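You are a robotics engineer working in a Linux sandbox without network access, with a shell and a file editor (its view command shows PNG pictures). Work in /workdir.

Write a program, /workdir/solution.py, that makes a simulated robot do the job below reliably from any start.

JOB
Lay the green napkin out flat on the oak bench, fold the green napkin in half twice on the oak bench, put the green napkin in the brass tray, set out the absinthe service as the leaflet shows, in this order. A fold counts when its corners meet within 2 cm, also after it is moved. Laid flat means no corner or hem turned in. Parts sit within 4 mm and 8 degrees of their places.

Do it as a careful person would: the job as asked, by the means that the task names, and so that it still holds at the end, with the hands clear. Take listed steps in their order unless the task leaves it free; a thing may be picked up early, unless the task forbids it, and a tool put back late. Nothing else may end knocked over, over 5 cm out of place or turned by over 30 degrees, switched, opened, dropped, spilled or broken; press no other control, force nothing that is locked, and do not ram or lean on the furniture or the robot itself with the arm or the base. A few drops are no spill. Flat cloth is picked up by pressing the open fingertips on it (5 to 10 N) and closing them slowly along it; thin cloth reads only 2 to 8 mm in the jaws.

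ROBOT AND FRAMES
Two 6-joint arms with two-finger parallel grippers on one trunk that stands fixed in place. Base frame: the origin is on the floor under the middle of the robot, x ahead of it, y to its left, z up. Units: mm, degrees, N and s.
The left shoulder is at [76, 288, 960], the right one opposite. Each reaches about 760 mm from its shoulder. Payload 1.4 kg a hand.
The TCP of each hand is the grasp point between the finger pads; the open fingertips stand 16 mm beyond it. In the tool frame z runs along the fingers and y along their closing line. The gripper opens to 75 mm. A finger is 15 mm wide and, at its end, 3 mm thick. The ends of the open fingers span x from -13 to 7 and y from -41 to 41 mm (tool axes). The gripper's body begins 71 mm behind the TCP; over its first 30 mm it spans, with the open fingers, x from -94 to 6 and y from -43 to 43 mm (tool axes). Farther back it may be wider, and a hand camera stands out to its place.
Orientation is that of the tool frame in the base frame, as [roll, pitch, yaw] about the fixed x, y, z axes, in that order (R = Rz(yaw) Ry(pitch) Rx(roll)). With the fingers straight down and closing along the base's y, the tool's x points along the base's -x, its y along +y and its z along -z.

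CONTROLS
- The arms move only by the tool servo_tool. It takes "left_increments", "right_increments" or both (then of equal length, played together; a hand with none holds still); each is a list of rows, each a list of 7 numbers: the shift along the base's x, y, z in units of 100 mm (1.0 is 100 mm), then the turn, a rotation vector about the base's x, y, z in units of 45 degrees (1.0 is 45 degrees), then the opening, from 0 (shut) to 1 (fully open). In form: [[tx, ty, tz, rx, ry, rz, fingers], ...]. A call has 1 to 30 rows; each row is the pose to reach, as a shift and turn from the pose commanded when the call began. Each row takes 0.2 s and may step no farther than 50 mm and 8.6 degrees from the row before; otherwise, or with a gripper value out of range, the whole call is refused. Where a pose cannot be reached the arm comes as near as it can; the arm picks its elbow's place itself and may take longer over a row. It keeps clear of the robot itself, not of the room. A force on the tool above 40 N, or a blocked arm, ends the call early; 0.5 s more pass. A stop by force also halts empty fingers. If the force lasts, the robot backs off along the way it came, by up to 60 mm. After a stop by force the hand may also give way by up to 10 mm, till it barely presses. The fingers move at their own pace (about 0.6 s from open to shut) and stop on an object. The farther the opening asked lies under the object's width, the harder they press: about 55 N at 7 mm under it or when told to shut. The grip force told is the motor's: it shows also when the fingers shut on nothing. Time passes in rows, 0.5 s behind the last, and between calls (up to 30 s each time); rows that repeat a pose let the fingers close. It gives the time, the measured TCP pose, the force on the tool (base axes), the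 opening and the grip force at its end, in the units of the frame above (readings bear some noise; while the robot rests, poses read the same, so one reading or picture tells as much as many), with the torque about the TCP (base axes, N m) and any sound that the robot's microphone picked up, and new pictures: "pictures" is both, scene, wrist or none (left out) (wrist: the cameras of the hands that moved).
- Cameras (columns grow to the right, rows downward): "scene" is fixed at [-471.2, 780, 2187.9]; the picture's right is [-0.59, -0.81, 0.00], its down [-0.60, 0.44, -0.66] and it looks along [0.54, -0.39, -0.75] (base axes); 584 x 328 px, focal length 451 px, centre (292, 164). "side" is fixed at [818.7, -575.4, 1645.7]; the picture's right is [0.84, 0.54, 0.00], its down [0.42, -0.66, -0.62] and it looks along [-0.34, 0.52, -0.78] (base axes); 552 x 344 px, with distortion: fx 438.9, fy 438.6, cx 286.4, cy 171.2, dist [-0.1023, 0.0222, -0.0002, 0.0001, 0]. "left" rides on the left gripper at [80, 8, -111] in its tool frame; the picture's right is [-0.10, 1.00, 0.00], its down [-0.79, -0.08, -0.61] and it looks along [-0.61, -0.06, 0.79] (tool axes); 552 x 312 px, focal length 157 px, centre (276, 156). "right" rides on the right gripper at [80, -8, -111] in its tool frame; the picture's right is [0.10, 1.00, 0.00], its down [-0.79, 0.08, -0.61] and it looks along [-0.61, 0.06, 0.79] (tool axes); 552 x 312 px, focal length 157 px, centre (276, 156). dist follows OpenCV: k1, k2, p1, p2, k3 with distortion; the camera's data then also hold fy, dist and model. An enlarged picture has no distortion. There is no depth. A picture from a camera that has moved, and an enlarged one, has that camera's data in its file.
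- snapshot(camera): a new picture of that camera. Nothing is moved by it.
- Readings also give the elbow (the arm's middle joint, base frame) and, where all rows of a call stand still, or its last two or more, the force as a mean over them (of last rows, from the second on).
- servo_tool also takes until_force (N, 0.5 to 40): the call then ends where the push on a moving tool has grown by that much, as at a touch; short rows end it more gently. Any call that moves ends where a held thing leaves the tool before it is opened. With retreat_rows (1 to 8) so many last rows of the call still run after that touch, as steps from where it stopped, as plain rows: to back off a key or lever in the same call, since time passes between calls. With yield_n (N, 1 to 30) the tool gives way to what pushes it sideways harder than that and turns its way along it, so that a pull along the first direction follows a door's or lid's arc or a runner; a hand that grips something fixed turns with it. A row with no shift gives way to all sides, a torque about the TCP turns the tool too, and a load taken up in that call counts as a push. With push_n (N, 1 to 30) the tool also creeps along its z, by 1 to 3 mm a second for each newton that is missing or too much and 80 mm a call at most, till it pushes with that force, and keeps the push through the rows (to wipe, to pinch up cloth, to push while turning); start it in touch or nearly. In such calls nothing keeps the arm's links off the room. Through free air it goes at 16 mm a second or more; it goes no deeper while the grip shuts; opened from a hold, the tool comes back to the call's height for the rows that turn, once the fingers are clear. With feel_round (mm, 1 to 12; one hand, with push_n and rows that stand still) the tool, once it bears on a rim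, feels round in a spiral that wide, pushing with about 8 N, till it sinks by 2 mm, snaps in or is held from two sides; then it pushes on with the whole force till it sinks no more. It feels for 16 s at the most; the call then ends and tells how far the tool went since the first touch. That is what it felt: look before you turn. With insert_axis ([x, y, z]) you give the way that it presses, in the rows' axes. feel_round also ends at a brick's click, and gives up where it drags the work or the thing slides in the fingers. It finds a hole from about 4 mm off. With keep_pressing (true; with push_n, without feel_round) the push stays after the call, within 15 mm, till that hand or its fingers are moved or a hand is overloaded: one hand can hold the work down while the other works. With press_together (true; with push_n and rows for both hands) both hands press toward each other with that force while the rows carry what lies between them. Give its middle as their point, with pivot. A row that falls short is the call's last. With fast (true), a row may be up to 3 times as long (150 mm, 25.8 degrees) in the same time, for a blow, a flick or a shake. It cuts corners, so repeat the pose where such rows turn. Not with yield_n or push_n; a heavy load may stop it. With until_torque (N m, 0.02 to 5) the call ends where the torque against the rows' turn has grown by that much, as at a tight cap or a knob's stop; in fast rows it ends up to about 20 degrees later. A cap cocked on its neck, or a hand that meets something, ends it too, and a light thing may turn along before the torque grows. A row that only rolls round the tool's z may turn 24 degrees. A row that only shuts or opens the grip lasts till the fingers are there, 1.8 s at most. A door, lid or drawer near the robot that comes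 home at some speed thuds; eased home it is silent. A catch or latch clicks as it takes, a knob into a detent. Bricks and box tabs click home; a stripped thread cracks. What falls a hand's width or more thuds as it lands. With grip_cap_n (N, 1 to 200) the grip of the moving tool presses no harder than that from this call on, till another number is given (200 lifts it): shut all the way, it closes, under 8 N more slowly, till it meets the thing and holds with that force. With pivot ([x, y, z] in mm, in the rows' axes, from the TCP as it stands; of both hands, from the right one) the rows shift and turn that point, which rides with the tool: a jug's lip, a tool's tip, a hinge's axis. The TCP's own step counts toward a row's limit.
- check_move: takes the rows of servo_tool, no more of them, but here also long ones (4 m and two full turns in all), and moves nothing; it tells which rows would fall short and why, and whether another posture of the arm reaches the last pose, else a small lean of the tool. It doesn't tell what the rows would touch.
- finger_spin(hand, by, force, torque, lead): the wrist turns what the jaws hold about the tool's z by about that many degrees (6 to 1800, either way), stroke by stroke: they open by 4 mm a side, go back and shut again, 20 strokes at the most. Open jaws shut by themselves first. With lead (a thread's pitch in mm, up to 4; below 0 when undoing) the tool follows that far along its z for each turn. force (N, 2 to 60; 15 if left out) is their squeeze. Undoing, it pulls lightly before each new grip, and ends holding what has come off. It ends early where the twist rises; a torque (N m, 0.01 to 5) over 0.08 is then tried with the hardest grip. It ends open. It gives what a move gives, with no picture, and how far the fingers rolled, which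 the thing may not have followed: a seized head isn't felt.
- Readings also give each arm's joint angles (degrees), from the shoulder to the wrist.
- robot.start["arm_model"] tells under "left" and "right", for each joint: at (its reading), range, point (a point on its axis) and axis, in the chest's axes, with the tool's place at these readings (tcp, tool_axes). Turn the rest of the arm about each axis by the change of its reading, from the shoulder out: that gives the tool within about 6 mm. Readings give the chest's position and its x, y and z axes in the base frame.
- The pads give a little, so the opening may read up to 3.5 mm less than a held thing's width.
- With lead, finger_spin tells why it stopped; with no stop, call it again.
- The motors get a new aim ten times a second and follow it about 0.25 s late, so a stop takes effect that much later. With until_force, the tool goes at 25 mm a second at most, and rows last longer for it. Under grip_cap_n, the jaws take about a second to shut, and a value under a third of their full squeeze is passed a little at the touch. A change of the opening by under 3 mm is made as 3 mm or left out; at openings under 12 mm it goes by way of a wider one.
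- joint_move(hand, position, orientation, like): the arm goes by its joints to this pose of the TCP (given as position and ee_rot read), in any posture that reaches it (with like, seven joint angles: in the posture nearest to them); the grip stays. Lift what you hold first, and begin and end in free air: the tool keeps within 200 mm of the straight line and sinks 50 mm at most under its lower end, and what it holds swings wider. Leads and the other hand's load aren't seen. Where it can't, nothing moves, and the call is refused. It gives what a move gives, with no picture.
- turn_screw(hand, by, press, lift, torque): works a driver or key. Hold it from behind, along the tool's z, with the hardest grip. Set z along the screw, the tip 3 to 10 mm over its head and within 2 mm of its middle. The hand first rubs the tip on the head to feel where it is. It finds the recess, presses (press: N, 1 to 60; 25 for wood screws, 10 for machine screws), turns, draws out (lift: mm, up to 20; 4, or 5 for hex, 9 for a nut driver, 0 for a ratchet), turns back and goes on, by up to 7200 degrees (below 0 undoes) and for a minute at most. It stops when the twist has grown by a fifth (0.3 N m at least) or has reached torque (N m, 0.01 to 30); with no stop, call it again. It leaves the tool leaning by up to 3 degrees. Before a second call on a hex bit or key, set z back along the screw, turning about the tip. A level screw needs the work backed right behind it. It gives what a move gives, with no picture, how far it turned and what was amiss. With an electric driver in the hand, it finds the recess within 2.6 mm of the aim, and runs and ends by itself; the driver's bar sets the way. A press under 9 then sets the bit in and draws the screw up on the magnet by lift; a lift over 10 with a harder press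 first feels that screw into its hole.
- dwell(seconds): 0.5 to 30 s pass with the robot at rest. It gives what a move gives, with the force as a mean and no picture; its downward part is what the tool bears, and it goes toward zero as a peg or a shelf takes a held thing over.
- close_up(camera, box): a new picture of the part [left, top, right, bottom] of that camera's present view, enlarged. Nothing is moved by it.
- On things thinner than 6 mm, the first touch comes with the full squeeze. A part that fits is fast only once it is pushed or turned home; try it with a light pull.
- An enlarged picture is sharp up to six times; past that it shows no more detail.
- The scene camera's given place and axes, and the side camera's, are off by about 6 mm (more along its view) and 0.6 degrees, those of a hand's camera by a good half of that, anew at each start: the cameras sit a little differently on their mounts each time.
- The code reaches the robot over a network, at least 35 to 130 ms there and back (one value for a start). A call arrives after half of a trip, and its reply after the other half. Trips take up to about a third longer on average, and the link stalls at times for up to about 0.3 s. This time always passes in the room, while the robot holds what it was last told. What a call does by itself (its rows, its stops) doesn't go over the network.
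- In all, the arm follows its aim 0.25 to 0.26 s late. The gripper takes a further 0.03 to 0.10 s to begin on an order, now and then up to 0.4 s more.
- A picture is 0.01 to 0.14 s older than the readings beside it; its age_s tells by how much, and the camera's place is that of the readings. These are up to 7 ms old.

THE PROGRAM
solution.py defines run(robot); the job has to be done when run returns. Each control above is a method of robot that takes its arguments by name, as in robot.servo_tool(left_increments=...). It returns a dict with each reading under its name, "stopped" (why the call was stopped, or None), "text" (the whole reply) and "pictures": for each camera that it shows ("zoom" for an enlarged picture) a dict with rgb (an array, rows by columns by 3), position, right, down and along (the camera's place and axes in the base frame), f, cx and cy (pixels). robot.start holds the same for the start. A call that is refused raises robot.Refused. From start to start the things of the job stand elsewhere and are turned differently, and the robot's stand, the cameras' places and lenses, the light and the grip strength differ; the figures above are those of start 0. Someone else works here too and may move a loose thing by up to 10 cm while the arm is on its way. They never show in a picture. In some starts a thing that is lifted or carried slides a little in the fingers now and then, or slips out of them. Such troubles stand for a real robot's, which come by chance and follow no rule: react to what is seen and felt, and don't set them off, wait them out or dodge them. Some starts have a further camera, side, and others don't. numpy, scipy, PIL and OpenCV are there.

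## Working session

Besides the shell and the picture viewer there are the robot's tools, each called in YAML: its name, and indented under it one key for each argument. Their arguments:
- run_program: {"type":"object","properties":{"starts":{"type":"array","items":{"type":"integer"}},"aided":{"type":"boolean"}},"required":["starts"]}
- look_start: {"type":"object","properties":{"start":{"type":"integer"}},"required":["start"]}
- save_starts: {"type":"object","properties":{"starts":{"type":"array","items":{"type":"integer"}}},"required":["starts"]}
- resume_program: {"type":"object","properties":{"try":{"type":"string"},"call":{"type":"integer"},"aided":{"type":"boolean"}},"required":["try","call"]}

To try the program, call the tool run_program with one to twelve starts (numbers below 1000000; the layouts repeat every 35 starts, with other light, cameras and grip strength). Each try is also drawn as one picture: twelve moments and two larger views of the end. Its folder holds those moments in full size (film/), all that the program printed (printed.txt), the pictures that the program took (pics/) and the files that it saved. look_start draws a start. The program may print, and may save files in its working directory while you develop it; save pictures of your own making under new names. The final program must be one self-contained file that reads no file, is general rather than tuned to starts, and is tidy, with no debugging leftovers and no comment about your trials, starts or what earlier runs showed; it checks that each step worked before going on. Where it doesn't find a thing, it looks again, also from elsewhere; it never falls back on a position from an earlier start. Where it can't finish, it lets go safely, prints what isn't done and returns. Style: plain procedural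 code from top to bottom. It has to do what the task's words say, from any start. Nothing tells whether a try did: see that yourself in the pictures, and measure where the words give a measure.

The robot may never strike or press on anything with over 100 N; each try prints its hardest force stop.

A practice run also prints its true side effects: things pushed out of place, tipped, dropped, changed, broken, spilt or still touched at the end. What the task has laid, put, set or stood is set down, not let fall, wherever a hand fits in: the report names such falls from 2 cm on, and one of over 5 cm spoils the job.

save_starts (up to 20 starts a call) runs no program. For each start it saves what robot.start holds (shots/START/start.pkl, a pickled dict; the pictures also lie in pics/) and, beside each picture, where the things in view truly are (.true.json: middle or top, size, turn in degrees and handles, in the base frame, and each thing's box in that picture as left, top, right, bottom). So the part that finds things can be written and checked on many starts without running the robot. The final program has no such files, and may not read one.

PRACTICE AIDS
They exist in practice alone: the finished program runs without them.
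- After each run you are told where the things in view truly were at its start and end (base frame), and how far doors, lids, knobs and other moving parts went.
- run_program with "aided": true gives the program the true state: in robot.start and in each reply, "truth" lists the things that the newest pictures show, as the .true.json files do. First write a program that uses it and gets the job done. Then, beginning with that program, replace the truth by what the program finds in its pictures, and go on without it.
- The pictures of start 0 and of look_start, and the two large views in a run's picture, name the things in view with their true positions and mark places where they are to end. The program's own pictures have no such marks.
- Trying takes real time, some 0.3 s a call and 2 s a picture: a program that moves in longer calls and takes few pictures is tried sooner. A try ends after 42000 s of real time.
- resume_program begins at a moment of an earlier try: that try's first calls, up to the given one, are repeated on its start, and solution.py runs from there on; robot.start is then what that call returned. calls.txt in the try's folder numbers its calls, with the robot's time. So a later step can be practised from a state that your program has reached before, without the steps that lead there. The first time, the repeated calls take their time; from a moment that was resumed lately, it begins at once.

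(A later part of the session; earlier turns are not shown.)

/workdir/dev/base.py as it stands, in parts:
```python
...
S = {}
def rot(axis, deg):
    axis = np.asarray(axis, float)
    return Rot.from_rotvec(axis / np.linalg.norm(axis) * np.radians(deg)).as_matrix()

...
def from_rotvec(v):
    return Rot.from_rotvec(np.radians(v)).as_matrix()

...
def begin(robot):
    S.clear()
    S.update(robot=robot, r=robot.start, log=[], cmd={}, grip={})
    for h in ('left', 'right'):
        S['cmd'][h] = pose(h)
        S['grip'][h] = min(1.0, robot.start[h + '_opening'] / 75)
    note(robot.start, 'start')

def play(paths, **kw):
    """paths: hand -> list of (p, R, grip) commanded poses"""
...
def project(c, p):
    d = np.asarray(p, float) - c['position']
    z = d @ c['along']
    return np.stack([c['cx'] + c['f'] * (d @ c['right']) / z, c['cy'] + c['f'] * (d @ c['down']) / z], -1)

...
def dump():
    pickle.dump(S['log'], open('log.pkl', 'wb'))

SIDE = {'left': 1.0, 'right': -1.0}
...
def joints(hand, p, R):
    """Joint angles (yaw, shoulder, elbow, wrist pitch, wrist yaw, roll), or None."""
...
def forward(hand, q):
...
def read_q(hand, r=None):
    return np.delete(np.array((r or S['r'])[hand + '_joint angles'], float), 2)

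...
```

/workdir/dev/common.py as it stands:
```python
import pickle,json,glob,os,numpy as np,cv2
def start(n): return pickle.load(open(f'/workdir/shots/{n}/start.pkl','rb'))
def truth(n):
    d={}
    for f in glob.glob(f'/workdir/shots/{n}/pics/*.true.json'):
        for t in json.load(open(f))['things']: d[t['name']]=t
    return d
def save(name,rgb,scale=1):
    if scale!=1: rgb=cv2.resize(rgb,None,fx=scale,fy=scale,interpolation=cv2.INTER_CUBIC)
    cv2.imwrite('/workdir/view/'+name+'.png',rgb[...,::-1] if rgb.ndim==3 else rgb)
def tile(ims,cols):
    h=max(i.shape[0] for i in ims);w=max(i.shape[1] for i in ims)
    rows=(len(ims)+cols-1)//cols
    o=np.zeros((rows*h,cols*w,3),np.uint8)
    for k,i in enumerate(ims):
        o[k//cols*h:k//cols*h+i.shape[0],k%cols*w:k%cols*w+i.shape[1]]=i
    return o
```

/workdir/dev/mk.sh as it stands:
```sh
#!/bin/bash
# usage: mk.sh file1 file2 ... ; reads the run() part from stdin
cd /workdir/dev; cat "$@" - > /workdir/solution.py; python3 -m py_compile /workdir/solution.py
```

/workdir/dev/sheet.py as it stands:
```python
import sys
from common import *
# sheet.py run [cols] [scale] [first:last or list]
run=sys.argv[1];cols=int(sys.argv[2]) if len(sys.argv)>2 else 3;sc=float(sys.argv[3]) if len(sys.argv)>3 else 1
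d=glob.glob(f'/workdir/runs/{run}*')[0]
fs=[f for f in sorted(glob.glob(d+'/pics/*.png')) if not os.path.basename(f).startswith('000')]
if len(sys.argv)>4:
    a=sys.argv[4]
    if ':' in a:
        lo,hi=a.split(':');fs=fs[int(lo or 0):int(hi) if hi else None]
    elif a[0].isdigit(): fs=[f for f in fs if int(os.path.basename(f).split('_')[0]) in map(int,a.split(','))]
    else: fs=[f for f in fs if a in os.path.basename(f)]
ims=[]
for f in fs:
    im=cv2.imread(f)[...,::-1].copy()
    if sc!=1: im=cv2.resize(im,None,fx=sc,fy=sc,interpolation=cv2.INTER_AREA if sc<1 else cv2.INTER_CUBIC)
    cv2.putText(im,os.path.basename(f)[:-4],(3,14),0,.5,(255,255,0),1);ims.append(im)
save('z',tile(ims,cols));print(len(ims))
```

```bash
cd /workdir/dev; cat >> common.py <<'E'
def load_run(run):
    """log entries with pictures attached: list of (kind, reading, {cam: dict with rgb}, cmd)"""
    d=glob.glob(f'/workdir/runs/{run}*')[0]
    log=pickle.load(open(d+'/log.pkl','rb'))
    js=[(f,json.load(open(f))) for f in sorted(glob.glob(d+'/pics/*.json'))]
    used=set()
    for k,r,cs,cmd in log:
        for name,c in cs.items():
            for f,j in js:
                if f not in used and f.endswith(f'_{name}.json') and np.allclose(j['position'],c['position'],atol=.051) and abs(j['cx']-c['cx'])<.06:
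                    used.add(f);c['rgb']=cv2.imread(f[:-5]+'.png')[...,::-1].copy();c['file']=os.path.basename(f)[:-5];break
    return log
E
cat > t1.py <<'E'
from common import *
from base import *
ims=[]
for n in (0,1,2):
    log=load_run(f'007_start{n}');t=truth(n)['absinthe board']
    P=np.array([np.r_[t['centre'][:2],744]+rot(Z,t['yaw'])@[a*135,b*165,0] for a,b in ((1,1),(1,-1),(-1,-1),(-1,1))])
    for k,r,cs,cmd in log[2:5]:
        c=cs['right'];im=c['rgb'].copy()
        cv2.polylines(im,[project(c,P).round().astype(np.int32)],True,(0,255,255),1);ims.append(im)
save('z',tile(ims,3))
E
python3 t1.py
```

```text
(no output)
```

View /workdir/view/z.png

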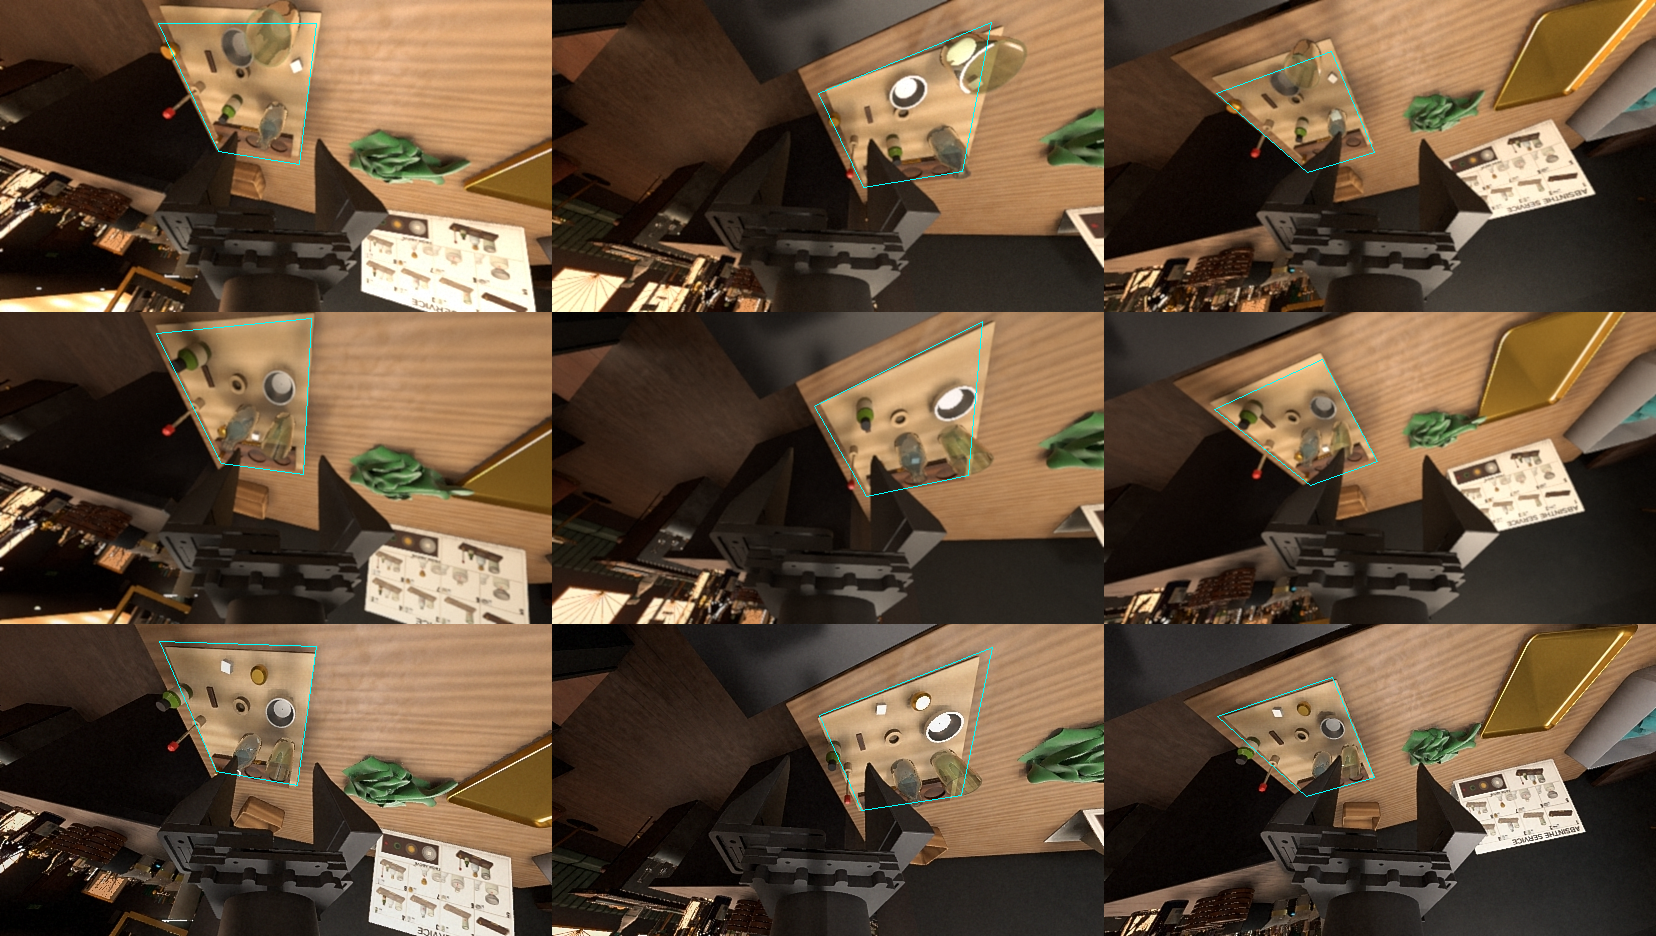

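```bash
cd /workdir/dev; cat > ba.py <<'E'
from common import *
from base import *
import sys, scipy.sparse as sp, scipy.sparse.linalg as spl
MOUNT={'right':(np.array([78.9,-8,-110.2]),np.array([-.61,.0594,.7902]),np.array([.0972,.9953,0])),
       'left':(np.array([81.1,8.4,-112.1]),np.array([-.61,-.0604,.7902]),np.array([-.0974,.9953,.0005]))}
def mount(h):
    p,a,r=MOUNT[h];a=a/np.linalg.norm(a);r=r-a*(a@r);r/=np.linalg.norm(r)
    return p,np.stack([r,np.cross(a,r),a],1)
def campose(h,q,he):
    p,R=forward(h,q);mp,mR=mount(h)
    return p+R@(mp+he[:3]),R@from_rotvec(he[3:])@mR
def gmask():
    m=np.full((312,552),255,np.uint8)
    cv2.fillPoly(m,[np.array([[232,132],[246,132],[246,200],[310,200],[310,132],[326,132],[400,205],[400,240],[365,262],[335,312],[215,312],[180,270],[148,225],[148,205]])],0)
    return m
sift=cv2.SIFT_create(contrastThreshold=0.015)
def feats(rgb):
    g=cv2.cvtColor(rgb,cv2.COLOR_RGB2GRAY)
    g=(255*(g/255.)**.7).astype(np.uint8)
    k,d=sift.detectAndCompute(g,gmask())
    d=np.sqrt(d/d.sum(1,keepdims=True))
    return np.array([x.pt for x in k])+0.25,d
def tracks(views):
    F=[feats(v['rgb']) for v in views]
    par={}
    def find(a):
        while par.setdefault(a,a)!=a:a=par[a]
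        return a
    K=np.array([[156.8,0,276],[0,156.8,156],[0,0,1]])
    for i in range(len(views)):
        for j in range(i):
            D=F[i][1]@F[j][1].T
            b=D.argmax(1);s=np.partition(D,-2,axis=1)[:,-2:]
            ok=(np.sqrt(np.maximum(2-2*s[:,1],0))<.8*np.sqrt(2-2*s[:,0]))&(D.argmax(0)[b]==np.arange(len(b)))
            a=np.nonzero(ok)[0];b=b[ok]
            if len(a)<15:continue
            E,m=cv2.findEssentialMat(F[i][0][a],F[j][0][b],K,cv2.RANSAC,.999,.7)
            if m is None or m.sum()<15:continue
            for x,y in zip(a[m[:,0]>0],b[m[:,0]>0]): par[find((i,x))]=find((j,y))
    T={}
    for a in par:T.setdefault(find(a),[]).append(a)
    T=[t for t in T.values() if len({a[0] for a in t})==len(t) and len(t)>=3]
    return [[(i,F[i][0][x]) for i,x in t] for t in T]
def solve(T,nv,poses,x0,prior,iters=25):
    vi=np.array([i for t in T for i,u in t]);ti=np.array([k for k,t in enumerate(T) for _ in t]);uv=np.array([u for t in T for i,u in t])
    ray=np.c_[(uv-[276,156])/156.8,np.ones(len(uv))];ray/=np.linalg.norm(ray,axis=1)[:,None]
    first=np.array([np.nonzero(ti==k)[0][0] for k in range(len(T))])
    x=x0.copy();P,R=poses(x)
    A0=P[vi[first]].copy()
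    d=np.einsum('nij,nj->ni',R[vi[first]],ray[first]);pt=np.c_[d,np.full(len(T),1/1500)]
    def res(P,R,pt):
        v=np.einsum('nji,nj->ni',R[vi],pt[ti,:3]+pt[ti,3:]*(A0[ti]-P[vi]))
        return 156.8*v[:,:2]/np.maximum(v[:,2:],.05)+[276,156]-uv
    for it in range(iters):
        P,R=poses(x);r=res(P,R,pt);e=np.linalg.norm(r,axis=1)
        sc=max(.5,30*.7**it);w=1/(1+(e/sc)**2)/.4**2*min(1,(1/sc)**2)
        Jx=np.stack([(res(*poses(x+1e-3*np.eye(len(x))[k]),pt)-r)/1e-3 for k in range(len(x))],2)
        Jp=np.stack([(res(P,R,pt+h*np.eye(4)[k])-r)/h for k,h in enumerate([1e-5]*3+[1e-8])],2)*[1,1,1,1e-3]
        V=np.zeros((len(T),4,4));np.add.at(V,ti,np.einsum('n,nai,naj->nij',w,Jp,Jp));V+=np.eye(4)*1e-2+np.einsum('ni,nj->nij',pt*[1,1,1,0],pt*[1,1,1,0])*1e6
        W=np.zeros((len(T),4,len(x)));np.add.at(W,ti,np.einsum('n,nai,naj->nij',w,Jp,Jx))
        gp=np.zeros((len(T),4));np.add.at(gp,ti,np.einsum('n,nai,na->ni',w,Jp,r))
        Jw=(Jx*np.sqrt(w)[:,None,None]).reshape(-1,len(x));H=Jw.T@Jw+prior;g=Jw.T@(r*np.sqrt(w)[:,None]).ravel()+prior@x
        Vi=np.linalg.inv(V);VW=Vi@W
        H-=W.reshape(-1,len(x)).T@VW.reshape(-1,len(x));g-=np.einsum('nij,ni->j',VW,gp)
        dx=-np.linalg.solve(H,g) if it>2 else x*0
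        x+=dx;pt+=(-np.einsum('nij,nj->ni',Vi,gp)-VW@dx)*[1,1,1,1e-3]
    return x,e,np.linalg.inv(H),A0+pt[:,:3]/pt[:,3:]
if __name__=='__main__':
    n=int(sys.argv[1])
    log=load_run(f'007_start{n}')[2:]
    views=[l[2]['right'] for l in log]
    Q=np.array([joints('right',l[1]['right_position'],Rot.from_euler('xyz',l[1]['right_ee_rot'],degrees=True).as_matrix()) for l in log])
    T=tracks(views);print(len(T),sum(map(len,T)))
    pickle.dump((T,Q),open(f'tr{n}.pkl','wb'))
    nv=len(Q)
    def poses(x):
        o=[campose('right',Q[i]+x[:6]+x[12+6*i:18+6*i],x[6:12]) for i in range(nv)]
        return np.array([a for a,b in o]),np.array([b for a,b in o])
    sig=np.r_[[2]*6,[3]*3,[.3]*3,[.5]*(6*nv)]
    x,e,C,pts=solve(T,nv,poses,np.zeros(len(sig)),np.diag(1/sig**2),22)
    np.set_printoptions(precision=2,suppress=True,linewidth=150)
    print(np.percentile(e,[50,80,90]),x[:12],np.sqrt(np.diag(C))[:18])
    for i in range(nv):print(Q[i].round(0),x[12+6*i:18+6*i],np.sign(Q[i]-Q[i-1]).astype(int))
E
time python3 ba.py 0
```

```text
1222 6734
[0.28 0.87 1.73] [-0.02  0.64 -1.18 -0.18  2.73 -1.62  0.95 -0.64 -1.02  0.25 -0.26 -0.02] [1.94 0.25 0.55 0.48 0.23 0.33 0.8  0.83 1.06 0.12 0.13 0.29 0.13 0.16 0.19 0.15 0.16 0.14]
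[ 40.   9. 101.  70. 108.  47.] [-0.09  0.02 -0.06 -0.15 -0.01 -0.17] [ 1 -1  1 -1  1  1]
[-11. -20. 127.  68.  97.  19.] [ 0.13 -0.21  0.02  0.12 -0.08  0.06] [-1 -1  1 -1 -1 -1]
[47. -1. 93. 75. 96. 68.] [ 0.11  0.01  0.06 -0.09  0.44  0.04] [ 1  1 -1  1 -1  1]
[ 33.   9. 111.  56.  98.  42.] [ 0.13 -0.   -0.07  0.08 -0.    0.02] [-1  1  1 -1  1 -1]
[-21. -12. 111.  82.  79.  -3.] [ 0.18 -0.03 -0.16 -0.03  0.13 -0.01] [-1 -1  1  1 -1 -1]
[ 12. -25. 134.  62.  98.   1.] [-0.27 -0.1  -0.01  0.6  -0.64 -0.29] [ 1 -1  1 -1  1  1]
[-11.  24.  85.  62.  83. -77.] [ 0.18  0.37  0.18 -0.25 -0.03  0.02] [-1  1 -1  1 -1 -1]
[14.  1. 96. 84. 88. 20.] [-0.17  0.12 -0.29  0.02 -0.05 -0.11] [ 1 -1  1  1  1  1]
[-10.  -7. 106.  82.  88.  -7.] [ 0.11  0.06 -0.09  0.01  0.06 -0.02] [-1 -1  1 -1  1 -1]
[ 13.  -5. 106.  83.  90.  -2.] [-0.18 -0.14  0.03 -0.4  -0.11 -0.19] [1 1 1 1 1 1]
[  4. -32. 134.  63.  87.  -1.] [ 0.21 -0.17  0.18  0.52  0.39 -0.07] [-1 -1  1 -1 -1  1]
[ 16. -34. 133.  66. 101. -18.] [-0.01 -0.18  0.26 -0.1   0.03  0.19] [ 1 -1 -1  1  1 -1]
[ -1. -14. 110.  83.  82.  13.] [ 0.2  -0.22  0.22 -0.31  0.2  -0.05] [-1  1 -1  1 -1  1]
[ -5. -24. 110.  76. 104. -73.] [-0.03 -0.04 -0.18  0.17 -0.24 -0.11] [-1 -1 -1 -1  1 -1]
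[ 5. -3. 99. 87. 88. -9.] [-0.1  -0.08 -0.06 -0.22  0.26 -0.03] [ 1  1 -1  1 -1  1]
[ -3. -16. 115.  78.  86. -32.] [ 0.05  0.01  0.05 -0.07  0.11 -0.07] [-1 -1  1 -1 -1 -1]
[ 17.  10. 106.  78. 106.  70.] [ 0.03  0.04 -0.24 -0.3  -0.15  0.14] [ 1  1 -1 -1  1  1]
[ -28.   -8.   94.   73.   76. -116.] [-0.22  0.42  0.26 -0.04 -0.11  0.59] [-1 -1 -1 -1 -1 -1]
[ 23.  20.  77.  71. 110.  76.] [ 0.12 -0.12  0.15 -0.01  0.01  0.06] [ 1  1 -1 -1  1  1]
[-36. -10. 106.  79.  99. -16.] [ 0.11  0.2  -0.33  0.33 -0.22  0.04] [-1 -1  1  1 -1 -1]
[  9.  -7. 100.  83.  99. -39.] [ 0.02 -0.19  0.2  -0.1   0.01  0.29] [ 1  1 -1  1  1 -1]
[ -23.   -4.  100.   82.   85. -115.] [-0.3   0.47  0.06 -0.17 -0.05  0.4 ] [-1  1  1 -1 -1 -1]
[ 23. -10. 128.  36.  90.  38.] [-0.11  0.02 -0.09  0.29  0.05 -0.16] [ 1 -1  1 -1  1  1]
[ 17. -22. 128.  43.  85.  43.] [ 0.26 -0.05  0.17 -0.04  0.32 -0.11] [-1 -1 -1  1 -1  1]
[ -9.   7. 102.  63.  98. -58.] [ 0.07 -0.16  0.15 -0.04 -0.27 -0.03] [-1  1 -1  1  1 -1]
[-25. -33. 118.  73.  93. -30.] [ 0.09 -0.    0.13 -0.06 -0.16 -0.18] [-1 -1  1  1 -1  1]
[ 16. -10. 102.  68.  97.  72.] [-0.13  0.11 -0.1   0.04 -0.1  -0.22] [ 1  1 -1 -1  1  1]
[ -1.  10.  92.  82.  83. -14.] [ 0.2   0.05 -0.11 -0.23  0.24  0.05] [-1  1 -1  1 -1 -1]
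[ -40.  -15.  123.   68.   69. -116.] [-0.09 -0.08  0.29  0.06  0.16  0.4 ] [-1 -1  1 -1 -1 -1]
[ 24. -29. 124.  79. 103.  58.] [ 0.01  0.09 -0.18 -0.   -0.04 -0.06] [ 1 -1  1  1  1  1]
[-12. -13. 114.  56.  69.  61.] [-0.01  0.    0.07  0.09 -0.   -0.22] [-1  1 -1 -1 -1  1]
[-47. -23. 121.  68.  75. -27.] [ 0.14 -0.02 -0.13  0.37 -0.06  0.11] [-1 -1  1  1  1 -1]
[-39.   6.  98.  85.  79. -24.] [-0.26  0.17 -0.43  0.06 -0.17 -0.24] [ 1  1 -1  1  1  1]
[-16. -41. 128.  70.  63.   7.] [ 0.03 -0.41  0.06  0.13  0.34  0.17] [ 1 -1  1 -1 -1  1]
[  2.  -7. 110.  77.  82. -24.] [-0.38  0.06 -0.01 -0.19 -0.09 -0.16] [ 1  1 -1  1  1 -1]
[ 38.  10.  97.  76. 103.  45.] [-0.05  0.04 -0.08 -0.09  0.01 -0.19] [ 1  1 -1 -1  1  1]
real	1m17.815s
user	1m55.178s
sys	0m1.010s
```

```bash
cd /workdir/dev
cat > ba2.py <<'E'
from ba import *
def solve2(T,poses,x0,prior,iters=16,start=30):
    vi=np.array([i for t in T for i,u in t]);ti=np.array([k for k,t in enumerate(T) for _ in t]);uv=np.array([u for t in T for i,u in t])
    ray=np.c_[(uv-[276,156])/156.8,np.ones(len(uv))];ray/=np.linalg.norm(ray,axis=1)[:,None]
    first=np.unique(ti,return_index=True)[1]
    x=x0.copy();P,R=poses(x);nv=len(P);nt=len(T)
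    A0=P[vi[first]].copy()
    pt=np.c_[np.einsum('nij,nj->ni',R[vi[first]],ray[first]),np.full(nt,1/1.5)]
    for it in range(iters):
        P,R=poses(x)
        if it%6==0:
            G=[]
            for k in range(len(x)):
                P1,R1=poses(x+1e-3*np.eye(len(x))[k])
                G.append(np.c_[P1-P,Rot.from_matrix(R1@R.transpose(0,2,1)).as_rotvec()].ravel()/1e-3)
            G=np.array(G).T
        b=(A0[ti]-P[vi])/1000;d=pt[ti,:3]+pt[ti,3:]*b
        v=np.einsum('nji,nj->ni',R[vi],d);z=np.maximum(v[:,2:],.05)
        r=156.8*v[:,:2]/z+[276,156]-uv;e=np.linalg.norm(r,axis=1)
        J=156.8/z[:,:,None]*(R[vi][:,:,:2].transpose(0,2,1)-(v[:,:2]/z)[:,:,None]*R[vi][:,None,:,2])
        sc=max(.4,start*.55**it);w=np.sqrt(1/(1+(e/sc)**2))/sc
        J*=w[:,None,None];r=r*w[:,None]
        Jp=np.concatenate([J,J@b[:,:,None]],2);Jc=np.concatenate([-J*pt[ti,3][:,None,None]/1000,np.cross(J,d[:,None,:])],2)
        V=np.zeros((nt,4,4));np.add.at(V,ti,Jp.transpose(0,2,1)@Jp);u=pt*[1,1,1,0];V+=np.eye(4)*1e-2+1e6*u[:,:,None]*u[:,None,:]
        W=np.zeros((nt,nv,4,6));W[ti,vi]=Jp.transpose(0,2,1)@Jc;W=W.transpose(0,2,1,3).reshape(nt,4,-1)
        gp=np.zeros((nt,4));np.add.at(gp,ti,np.einsum('nai,na->ni',Jp,r))
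        U=np.zeros((nv,6,6));np.add.at(U,vi,Jc.transpose(0,2,1)@Jc);gc=np.zeros((nv,6));np.add.at(gc,vi,np.einsum('nai,na->ni',Jc,r))
        Vi=np.linalg.inv(V);VW=Vi@W
        import scipy.linalg
        H=G.T@(scipy.linalg.block_diag(*U)-W.reshape(4*nt,-1).T@VW.reshape(4*nt,-1))@G+prior
        g=G.T@(gc.ravel()-np.einsum('nij,ni->j',VW,gp))+prior@x
        dx=-np.linalg.solve(H,g) if it>1 else x*0
        x+=dx;pt+=-np.einsum('nij,nj->ni',Vi,gp)-VW@(G@dx)
    return x,e,H,A0+1000*pt[:,:3]/pt[:,3:]
def torques(h,q):
    s=SIDE[h];p,R=forward(h,q)
    up,fore,wr=np.radians([q[1],q[1]+q[2]-13.76,q[1]+q[2]+q[3]])
    base=rot(Z,-s*q[0]+1e-9);rad=base[:,0]
    W=p-R@[44,0,166.3];com=R@[8,0,70]
    g=np.array([0,0,-9.81e-3])
    t7=np.cross(com,g*.9)@R[:,2]*-s
    n=base@[np.cos(wr),0,-np.sin(wr)]
    t6=np.cross(com,g*.9)@n*-s
    t5=9.81e-3*(.9*(com@rad+74*np.sin(wr))+.8*50*np.sin(wr))
    t4=t5+9.81e-3*(1.7*252+1.0*126)*np.sin(fore)
    t2=t4+9.81e-3*(2.7*264+1.5*132)*np.sin(up)
    return np.array([0,t2,t4,t5,t6,t7])
if __name__=='__main__':
    np.set_printoptions(precision=2,suppress=True,linewidth=150)
    for n in (0,1,2):
        log=load_run(f'007_start{n}')[1:]
        Q=np.array([joints('right',l[1]['right_position'],Rot.from_euler('xyz',l[1]['right_ee_rot'],degrees=True).as_matrix()) for l in log])
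        D=np.sign(np.diff(Q,axis=0));Q=Q[1:]
        if not os.path.exists(f'tr{n}.pkl'): pickle.dump((tracks([l[2]['right'] for l in log[1:]]),Q),open(f'tr{n}.pkl','wb'))
        T,_=pickle.load(open(f'tr{n}.pkl','rb'));nv=len(Q)
        TQ=np.array([torques('right',q) for q in Q])
        def poses(x):
            o=[campose('right',Q[i]+x[:6]+x[12:18]*TQ[i]+x[18:24]*D[i]+x[24:30]*np.tanh(TQ[i]/.05)+x[30+6*i:36+6*i],x[6:12]) for i in range(nv)]
            return np.array([a for a,b in o]),np.array([b for a,b in o])
        sig=np.r_[[2]*6,[3]*3,[.3]*3,[.2,.2,.2,1,1,1],[.3]*6,[.3]*6,[.06]*(6*nv)]
        x,e,H,pts=solve2(T,poses,np.zeros(len(sig)),np.diag(1/sig**2))
        sd=np.sqrt(np.diag(np.linalg.inv(H)))
        print(n,len(T),np.percentile(e,[50,80,90]))
        for k,nm in enumerate(['off','he','sag','dir','gsign']):print(nm,x[6*k:6*k+6],sd[6*k:6*k+6])
        print('res',x[30:].reshape(-1,6).std(0),'tq',TQ.mean(0),TQ.std(0))
E
time python3 ba2.py
```

```text
0 1222 [0.29 0.95 1.78]
off [ 1.55  0.37 -1.38 -0.54  2.86 -1.6 ] [1.67 0.12 0.59 0.14 0.04 0.29]
he [ 1.11 -0.4  -1.06  0.13 -0.17 -0.03] [0.3  0.66 0.38 0.04 0.04 0.29]
sag [0.   0.02 0.14 0.23 0.28 0.  ] [0.2  0.01 0.08 0.1  0.31 0.98]
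dir [-0.16 -0.02  0.01 -0.07 -0.12 -0.1 ] [0.01 0.02 0.02 0.02 0.01 0.02]
gsign [ 0.    0.16 -0.03  0.1   0.12 -0.02] [0.3  0.07 0.3  0.03 0.04 0.08]
res [0.03 0.02 0.04 0.05 0.08 0.03] tq [ 0.    4.21  5.54  0.17 -0.   -0.  ] [0.   2.21 0.27 0.3  0.11 0.02]
1 1082 [0.27 0.86 1.7 ]
off [ 0.16  0.49 -0.92 -1.33  1.71 -0.86] [1.98 0.11 0.58 0.15 0.04 0.29]
he [ 3.23 -3.68  1.63  0.18 -0.02  0.06] [0.33 0.68 0.41 0.04 0.04 0.29]
sag [0.   0.03 0.09 0.28 0.43 0.1 ] [0.2  0.01 0.08 0.11 0.27 0.98]
dir [-0.14 -0.04 -0.01 -0.07 -0.12 -0.09] [0.02 0.02 0.02 0.02 0.01 0.02]
gsign [ 0.    0.13 -0.02  0.04  0.05  0.09] [0.3  0.05 0.3  0.03 0.03 0.08]
res [0.04 0.02 0.02 0.03 0.05 0.03] tq [ 0.    4.18  5.52  0.14  0.   -0.  ] [0.   2.25 0.29 0.31 0.12 0.02]
2 958 [0.27 1.05 2.04]
off [ 0.   -0.17 -0.25  0.71 -0.9  -0.79] [1.99 0.12 0.63 0.15 0.04 0.29]
he [ 1.82 -0.05 -5.17  0.09  0.35 -0.02] [0.35 0.68 0.45 0.04 0.04 0.29]
sag [ 0.    0.04  0.04  0.4   0.35 -0.03] [0.2  0.01 0.09 0.11 0.34 0.98]
dir [-0.17 -0.03 -0.   -0.05 -0.11 -0.1 ] [0.02 0.02 0.02 0.02 0.01 0.02]
gsign [ 0.    0.11 -0.01  0.1   0.09 -0.08] [0.3  0.06 0.3  0.03 0.04 0.08]
res [0.02 0.01 0.02 0.03 0.02 0.02] tq [ 0.    4.21  5.55  0.18 -0.01  0.  ] [0.   2.25 0.27 0.3  0.11 0.02]
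real	1m39.252s
user	2m41.718s
sys	0m0.514s
```

```bash
cd /workdir/dev
cat > t1.py <<'E'
from ba2 import *
np.set_printoptions(precision=2,suppress=True,linewidth=150)
for n in (0,1,2):
    log=pickle.load(open(f'../runs/007_start{n}/log.pkl','rb'))[1:]
    Q=np.array([joints('right',l[1]['right_position'],Rot.from_euler('xyz',l[1]['right_ee_rot'],degrees=True).as_matrix()) for l in log])
    C=np.array([joints('right',*l[3]['right']) for l in log])
    dQ=np.diff(Q,axis=0);D=np.sign(dQ);E=(Q-C)[1:];TQ=np.array([torques('right',q) for q in Q[1:]])
    for j in range(6):
        ok=abs(dQ[:,j])>3
        A=np.c_[np.ones(len(E)),D[:,j],TQ[:,j],D[:,j]*abs(TQ[:,j])][ok]
        if j in(0,2,5):A=A[:,:2]
        c=np.linalg.lstsq(A,E[ok,j],rcond=None)[0];print(n,j,c,(E[ok,j]-A@c).std().round(2))
log=pickle.load(open(f'../runs/006_start0/log.pkl','rb'))
for l in log:
    if l[0]=='servo':
        q=joints('left',l[1]['left_position'],Rot.from_euler('xyz',l[1]['left_ee_rot'],degrees=True).as_matrix());print(q,q-joints('left',*l[3]['left']),torques('left',q)[1:4])
E
python3 t1.py
```

```text
0 0 [-10.44  -0.67] 7.28
0 1 [ 2.45 -1.18 -0.29 -0.19] 5.6
0 2 [-4.97 -2.22] 5.19
0 3 [ 5.77 -2.37 -1.91 -0.2 ] 3.32
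0 4 [ -2.74  -2.73 -14.25  22.38] 3.86
0 5 [-17.95  -1.96] 15.67
1 0 [-10.24  -0.54] 7.53
1 1 [ 3.48 -0.84 -0.66 -0.08] 5.92
1 2 [-4.21 -1.84] 5.34
1 3 [ 4.7  -0.56 -4.19 -7.02] 3.06
1 4 [ -2.06  -2.74 -16.79  17.12] 3.96
1 5 [-17.37  -1.11] 16.32
2 0 [-10.2   -0.46] 7.3
2 1 [ 2.62 -1.21 -0.47 -0.08] 5.37
2 2 [-4.53 -1.76] 5.09
2 3 [ 4.07 -0.55  1.5  -3.87] 3.56
2 4 [ -2.38  -2.83 -12.44  24.96] 3.81
2 5 [-18.66  -1.82] 16.35
[35.14 23.01 81.04 75.69 90.67 34.44] [-0.   -0.06  0.06 -0.09  0.06 -0.01] [ 8.88  5.39 -0.05]
[43.44 37.16 54.61 86.73 90.44 42.72] [-0.25 -2.53  3.59 -2.56  0.44 -0.97] [10.71  5.31 -0.01]
[43.41 37.15 54.61 86.8  90.37 42.79] [-0.29 -2.53  3.59 -2.48  0.37 -0.9 ] [10.71  5.31 -0.01]
[34.94 58.04 52.81 54.65 90.56  0.62] [ 0.18 -1.41  1.47  0.44  0.62  0.85] [13.33  5.75  0.35]
[35.   62.15 57.03 45.12 90.51  0.38] [ 0.23 -1.03  0.15  0.18  0.57  0.61] [13.53  5.62  0.38]
[35.   62.22 56.94 44.55 90.51  0.39] [ 0.24 -1.42 -0.24  0.35  0.57  0.61] [13.55  5.64  0.4 ]
[35.   62.45 57.3  43.86 90.51  0.38] [ 0.23 -1.65 -0.13  0.39  0.57  0.61] [13.55  5.63  0.4 ]
[34.99 63.14 57.13 43.34 90.51  0.37] [ 0.23 -1.46 -0.52  0.58  0.57  0.6 ] [13.59  5.62  0.4 ]
[35.02 63.52 57.18 42.8  90.52  0.4 ] [ 0.26 -1.57 -0.66  0.74  0.58  0.63] [13.61  5.61  0.4 ]
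[35.02 63.94 57.13 42.23 90.52  0.4 ] [ 0.26 -1.68 -0.87  0.85  0.58  0.63] [13.63  5.6   0.41]
[35.01 64.29 57.25 41.76 90.52  0.4 ] [ 0.25 -1.86 -0.88  1.05  0.58  0.62] [13.64  5.59  0.41]
[34.84 64.31 57.19 41.49 90.71  0.04] [ 0.08 -1.84 -0.94  0.78  0.77  0.27] [13.65  5.6   0.42]
[34.8  59.88 47.03 59.59 90.7   0.  ] [ 0.04  1.22  1.02 -0.74  0.76  0.23] [13.48  5.75  0.32]
[32.8  25.52 71.92 53.46 89.27 -1.66] [ 0.39  0.68 -0.08  0.28  0.57  0.58] [10.    6.15  0.75]
[29.92 -3.99 69.65 37.29 85.27 -1.29] [ 0.58  0.39  1.38  1.12  0.84 -0.31] [5.26 5.88 1.6 ]
```

```bash
cd /workdir/dev; cat > t1.py <<'E'
from ba2 import *
np.set_printoptions(precision=1,suppress=True,linewidth=150)
log=pickle.load(open(f'../runs/007_start0/log.pkl','rb'))[1:]
for l in log[:5]:
    print(read_q('right',l[1]),joints('right',*l[3]['right']),np.array(l[1]['right_position'])-l[3]['right'][0],[x for x in l[1]['text'].split('\n') if not x.startswith(('left_','right_','chest','t:'))])
for run in ('005','006','007'):
  for l in pickle.load(open(f'../runs/{run}_start0/log.pkl','rb')):
    for x in l[1]['text'].split('\n'):
        if not x.startswith(('left_','right_','chest','t:')) and 'allow' not in x and 'times' not in x: print(run,x)
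E
python3 t1.py | head -30
```

```text
[-36.3   5.6 103.8  70.8  90.1 -35.6] [-36.3   5.6 103.8  70.8  90.1 -35.6] [0. 0. 0.] ["left joints allow a turn about the tool's z of: [120.0, -130.0]"]
[ 40.3   9.2 100.5  70.4 107.9  47.5] [ 40.4  10.   99.2  71.3 108.8  48. ] [-3.5 -0.3 -2.4] ["right joints allow a turn about the tool's z of: [70.0, -180.0]"]
[-10.7 -19.8 126.5  68.5  97.4  19. ] [-11.3 -20.3 127.   67.8  96.5  18.1] [-0.1 -0.2  1.1] ["right joints allow a turn about the tool's z of: [110.0, -150.0]"]
[46.6 -1.2 92.9 75.  95.8 67.7] [46.9 -0.7 92.3 75.4 95.5 68.7] [ 1.6 -3.1 -0.9] ["right joints allow a turn about the tool's z of: [40.0, -200.0]"]
[ 32.9   8.8 110.5  55.8  98.1  41.7] [ 32.5   9.3 110.9  55.3  98.9  40.7] [-1.4  4.7  4.2] ["right joints allow a turn about the tool's z of: [70.0, -170.0]"]
005 right hand out of reach, approached as far as the arm can: row 2 (row 2: joint 4 at its end (1 is at the shoulder); short by 1.0 mm and 5.0 degrees)
005 left hand out of reach, approached as far as the arm can: row 4 (row 4: joint 4 at its end (1 is at the shoulder); short by 7.0 mm and 0.0 degrees)
006 right hand out of reach, approached as far as the arm can: row 8 (row 8: joint 4 at its end (1 is at the shoulder); short by 5.0 mm and 3.0 degrees)
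006 taken
006 taken
006 taken
006 taken
006 taken
006 taken
007 right hand out of reach, approached as far as the arm can: row 5 (row 5: the arm would meet the robot's body; short by 4.0 mm and 2.0 degrees)
007 right hand out of reach, approached as far as the arm can: row 4 (row 4: the arm would meet the robot's body; short by 6.0 mm and 3.0 degrees)
007 right hand out of reach, approached as far as the arm can: row 9 (row 9: joint 4 at its end (1 is at the shoulder); short by 17.0 mm and 8.0 degrees)
007 right hand out of reach, approached as far as the arm can: row 21 (row 21: joint 6 at its end (1 is at the shoulder); short by 7.0 mm and 4.0 degrees)
007 right hand out of reach, approached as far as the arm can: row 7 (row 7: joint 6 at its end (1 is at the shoulder); short by 7.0 mm and 3.0 degrees)
007 right hand out of reach, approached as far as the arm can: row 11 (row 11: joint 6 at its end (1 is at the shoulder); short by 13.0 mm and 8.0 degrees)
```

```bash
cd /workdir/dev; ./mk.sh base.py <<'E'
def run(robot):
    begin(robot)
    rng=np.random.default_rng(1)
    def both(qs,hold=1):
        n=max(2,int(max(np.abs(qs[h]-joints(h,*S['cmd'][h])).sum() for h in SIDE)/7)+1)
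        paths={}
        for h in SIDE:
            q0=joints(h,*S['cmd'][h])
            paths[h]=[(*forward(h,q0+(qs[h]-q0)*k/n),1) for k in list(range(1,n+1))+[n]*hold]
        r=play(paths)
        if 'out of reach' in r['text']: print('clip',r['text'][-200:])
    for k in range(14):
        while 1:
            q=np.array([rng.uniform(-5,15),rng.uniform(-10,65),rng.uniform(30,110),rng.uniform(0,80),rng.uniform(70,110),rng.uniform(-40,40)])
            p,R=forward('right',q)
            if 930<p[2]<1080 and 250<p[0]<640: break
        both({h:q for h in SIDE})
        for a in (3,3,2):
            q=q+a*rng.choice([-1,1],6)*[1,.7,.7,1,1,1]
            both({h:q for h in SIDE})
    dump()
E
```

```text
(no output)
```

run_program:
  starts: [5,41]

```text
start 5: the program ran to its end; ended at 115 s after 56 calls; force stops 0; side effects: none; picture: runs/008_start5/film.png
truly, at the start (base frame, mm): green napkin middle [499.0, 104.0, 758.0], its own corners [[436.0, 115.0, 736.0], [488.0, -4.0, 736.0], [492.0, 109.0, 806.0], [510.0, 226.0, 736.0]], 18% lying open; oak bench top [587.0, 220.0, 735.0], turned -90.0 degrees; linen tray top [402.0, 467.0, 739.0], turned -93.0 degrees; walnut serving plank middle [501.0, -261.0, 766.0], turned -88.0 degrees; reservoir glass middle [331.0, -158.0, 789.0], turned -75.0 degrees; small carafe middle [394.0, -284.0, 800.0], turned -113.0 degrees; absinthe miniature middle [428.0, -370.0, 784.0], turned -158.0 degrees; dripper bowl middle [238.0, -165.0, 756.0], turned -74.0 degrees; absinthe sugar cube middle [285.0, -418.0, 743.0], turned 113.0 degrees; carafe stopper middle [228.0, -238.0, 759.0], turned 90.0 degrees; stirrer middle [360.0, -378.0, 803.0], turned -88.0 degrees; absinthe board middle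 [387.0, -264.0, 753.0], turned -88.0 degrees; brass tray middle [402.0, 467.0, 746.0], turned -93.0 degrees
truly, at the end (base frame, mm): green napkin middle [499.0, 104.0, 758.0], its own corners [[436.0, 115.0, 736.0], [488.0, -4.0, 736.0], [492.0, 109.0, 806.0], [510.0, 226.0, 736.0]], 18% lying open; oak bench top [587.0, 220.0, 735.0], turned -90.0 degrees; linen tray top [402.0, 467.0, 739.0], turned -93.0 degrees; walnut serving plank middle [501.0, -261.0, 766.0], turned -88.0 degrees; reservoir glass middle [331.0, -158.0, 789.0], turned -75.0 degrees; small carafe middle [394.0, -284.0, 800.0], turned -113.0 degrees; absinthe miniature middle [428.0, -370.0, 784.0], turned -158.0 degrees; dripper bowl middle [238.0, -165.0, 756.0], turned -74.0 degrees; absinthe sugar cube middle [285.0, -418.0, 743.0], turned 113.0 degrees; carafe stopper middle [228.0, -238.0, 759.0], turned 90.0 degrees; stirrer middle [360.0, -378.0, 803.0], turned -88.0 degrees; small wooden bin middle [758.0, -270.0, 772.0], turned -100.0 degrees; absinthe leaflet middle [873.0, 403.0, 868.0], turned -87.0 degrees; absinthe board middle [387.0, -264.0, 753.0], turned -88.0 degrees

start 41: the program ran to its end; ended at 113 s after 56 calls; force stops 0; side effects: none; picture: runs/008_start41/film.png
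truly, at the start (base frame, mm): green napkin middle [499.0, 104.0, 758.0], its own corners [[436.0, 115.0, 736.0], [488.0, -4.0, 736.0], [492.0, 109.0, 806.0], [510.0, 226.0, 736.0]], 18% lying open; oak bench top [587.0, 220.0, 735.0], turned -90.0 degrees; linen tray top [401.0, 405.0, 739.0], turned -61.0 degrees; walnut serving plank middle [499.0, -262.0, 766.0], turned -88.0 degrees; reservoir glass middle [401.0, -207.0, 789.0], turned -174.0 degrees; small carafe middle [400.0, -289.0, 800.0], turned -91.0 degrees; absinthe miniature middle [399.0, -379.0, 784.0], turned 130.0 degrees; dripper bowl middle [250.0, -220.0, 756.0], turned -80.0 degrees; absinthe sugar cube middle [237.0, -294.0, 752.0], turned -22.0 degrees; carafe stopper middle [298.0, -394.0, 759.0], turned -21.0 degrees; stirrer middle [359.0, -381.0, 804.0], turned -88.0 degrees; absinthe board middle [384.0, -267.0, 753.0], turned -88.0 degrees; brass tray middle [401.0, 405.0, 746.0], turned -61.0 degrees; small wooden bin middle [700.0, -280.0, 772.0], turned -73.0 degrees
truly, at the end (base frame, mm): green napkin middle [499.0, 104.0, 758.0], its own corners [[436.0, 115.0, 736.0], [488.0, -4.0, 736.0], [492.0, 109.0, 806.0], [510.0, 226.0, 736.0]], 18% lying open; oak bench top [587.0, 220.0, 735.0], turned -90.0 degrees; linen tray top [401.0, 405.0, 739.0], turned -61.0 degrees; walnut serving plank middle [499.0, -262.0, 766.0], turned -88.0 degrees; reservoir glass middle [401.0, -207.0, 789.0], turned -174.0 degrees; small carafe middle [400.0, -289.0, 800.0], turned -91.0 degrees; absinthe miniature middle [399.0, -379.0, 784.0], turned 130.0 degrees; dripper bowl middle [250.0, -220.0, 756.0], turned -80.0 degrees; absinthe sugar cube middle [237.0, -294.0, 752.0], turned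 -22.0 degrees; carafe stopper middle [298.0, -394.0, 759.0], turned -21.0 degrees; stirrer middle [359.0, -381.0, 804.0], turned -88.0 degrees; small wooden bin middle [700.0, -280.0, 772.0], turned -73.0 degrees; absinthe board middle [384.0, -267.0, 753.0], turned -88.0 degrees; absinthe leaflet middle [885.0, 485.0, 868.0], turned -88.0 degrees; brass tray middle [401.0, 405.0, 746.0], turned -61.0 degrees
```

```bash
cd /workdir/dev; cat ../runs/008*/printed.txt; cat > t1.py <<'E'
from ba2 import *
np.set_printoptions(precision=2,suppress=True,linewidth=150)
for n in (5,41):
  for h in SIDE:
    log=pickle.load(open(f'../runs/008_start{n}/log.pkl','rb'))
    Q=np.array([joints(h,l[1][h+'_position'],Rot.from_euler('xyz',l[1][h+'_ee_rot'],degrees=True).as_matrix()) for l in log])
    C=np.array([joints(h,*l[3][h]) for l in log])
    dQ=np.diff(Q,axis=0);D=np.sign(dQ);E=(Q-C)[1:];TQ=np.array([torques(h,q) for q in Q[1:]])
    o=f'{n} {h}'
    for j in range(6):
        ok=(abs(dQ[:,j])>.3)&(np.arange(len(E))%4!=0)
        A=np.c_[np.ones(len(E)),D[:,j],TQ[:,j],D[:,j]*abs(TQ[:,j])][ok]
        if j not in(1,3):A=A[:,:2]
        c=np.linalg.lstsq(A,E[ok,j],rcond=None)[0];o+=f' | {c} {(E[ok,j]-A@c).std():.2f}'
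    print(o)
for i in range(12):print(dQ[i],E[i],TQ[i,1:4])
E
python3 t1.py
```

```text
5 left | [-0.06 -0.29] 0.12 | [-0.88 -1.51  0.09  0.02] 0.52 | [ 0.21 -0.85] 0.63 | [ 0.01 -0.87  0.08 -0.03] 0.43 | [-0.02 -0.83] 0.16 | [-0.08 -0.83] 0.11
5 right | [-0.01 -0.37] 0.11 | [ 0.6  -0.13 -0.06 -0.12] 0.15 | [ 0.12 -0.87] 0.33 | [ 0.07 -1.    0.02 -0.04] 0.23 | [ 0.04 -0.75] 0.18 | [ 0.01 -0.71] 0.14
41 left | [ 0.01 -0.32] 0.11 | [-1.62 -1.38  0.2  -0.02] 0.47 | [-0.   -0.87] 0.32 | [ 0.1  -0.74 -0.02 -0.49] 0.19 | [ 0.07 -0.71] 0.17 | [-0.01 -0.76] 0.11
41 right | [-0.05 -0.31] 0.09 | [-0.16  0.51  0.04 -0.22] 0.13 | [ 0.35 -0.9 ] 0.32 | [ 0.04 -0.88 -0.1  -0.21] 0.27 | [ 0.01 -0.66] 0.17 | [-0.06 -0.93] 0.14
[-11.2   -5.71   6.4  -31.2    0.55   1.55] [ 0.36  1.45 -0.98  1.34 -0.55 -0.98] [7.92 6.22 0.79]
[-3.01 -2.15  2.38  0.48 -1.86  2.81] [ 0.35  1.4  -0.7  -1.18  0.58 -1.17] [7.57 6.2  0.78]
[ 2.16  0.1   2.11 -0.87  1.55  2.95] [-0.49 -0.61 -0.68  0.95 -0.87 -1.22] [7.54 6.15 0.74]
[-1.15 -0.09 -0.04 -1.87 -0.4   2.25] [ 0.36  0.71  0.67  1.08  0.72 -0.98] [7.58 6.21 0.79]
[ -5.01  37.56 -52.8   25.66 -15.96  -0.53] [ 0.29 -1.27  0.92 -1.    0.69  0.7 ] [12.34  5.87  0.5 ]
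[-3.   -0.09 -2.48 -0.71  1.9  -2.72] [ 0.29  0.74  0.54  1.29 -0.41  0.98] [12.37  5.91  0.59]
[-3.11 -0.05  0.97 -3.22  2.87 -3.1 ] [ 0.19 -1.41 -0.59  1.07 -0.54  0.88] [12.45  5.99  0.66]
[ 1.59  0.01  2.03 -2.24  2.13 -1.88] [-0.22 -0.    0.04  0.83 -0.41  1.  ] [12.49  6.03  0.67]
[  1.1   -6.83  11.31  -0.43  15.38 -23.63] [-0.33  1.92 -0.75  0.87 -0.68  0.91] [11.65  5.98  0.56]
[ 3.19  0.1  -0.01  0.87 -1.64  1.29] [-0.15 -0.08  1.33 -1.26  0.68 -0.8 ] [11.64  5.95  0.53]
[-2.68 -0.05 -0.01  3.22  1.6  -1.3 ] [ 0.18  1.98 -0.78 -1.04 -0.71  0.9 ] [11.54  5.86  0.44]
[ 1.55  0.06 -0.08 -0.04 -0.82 -1.96] [-0.27  0.64  0.55  0.92  0.47  0.94] [11.55  5.87  0.45]
```

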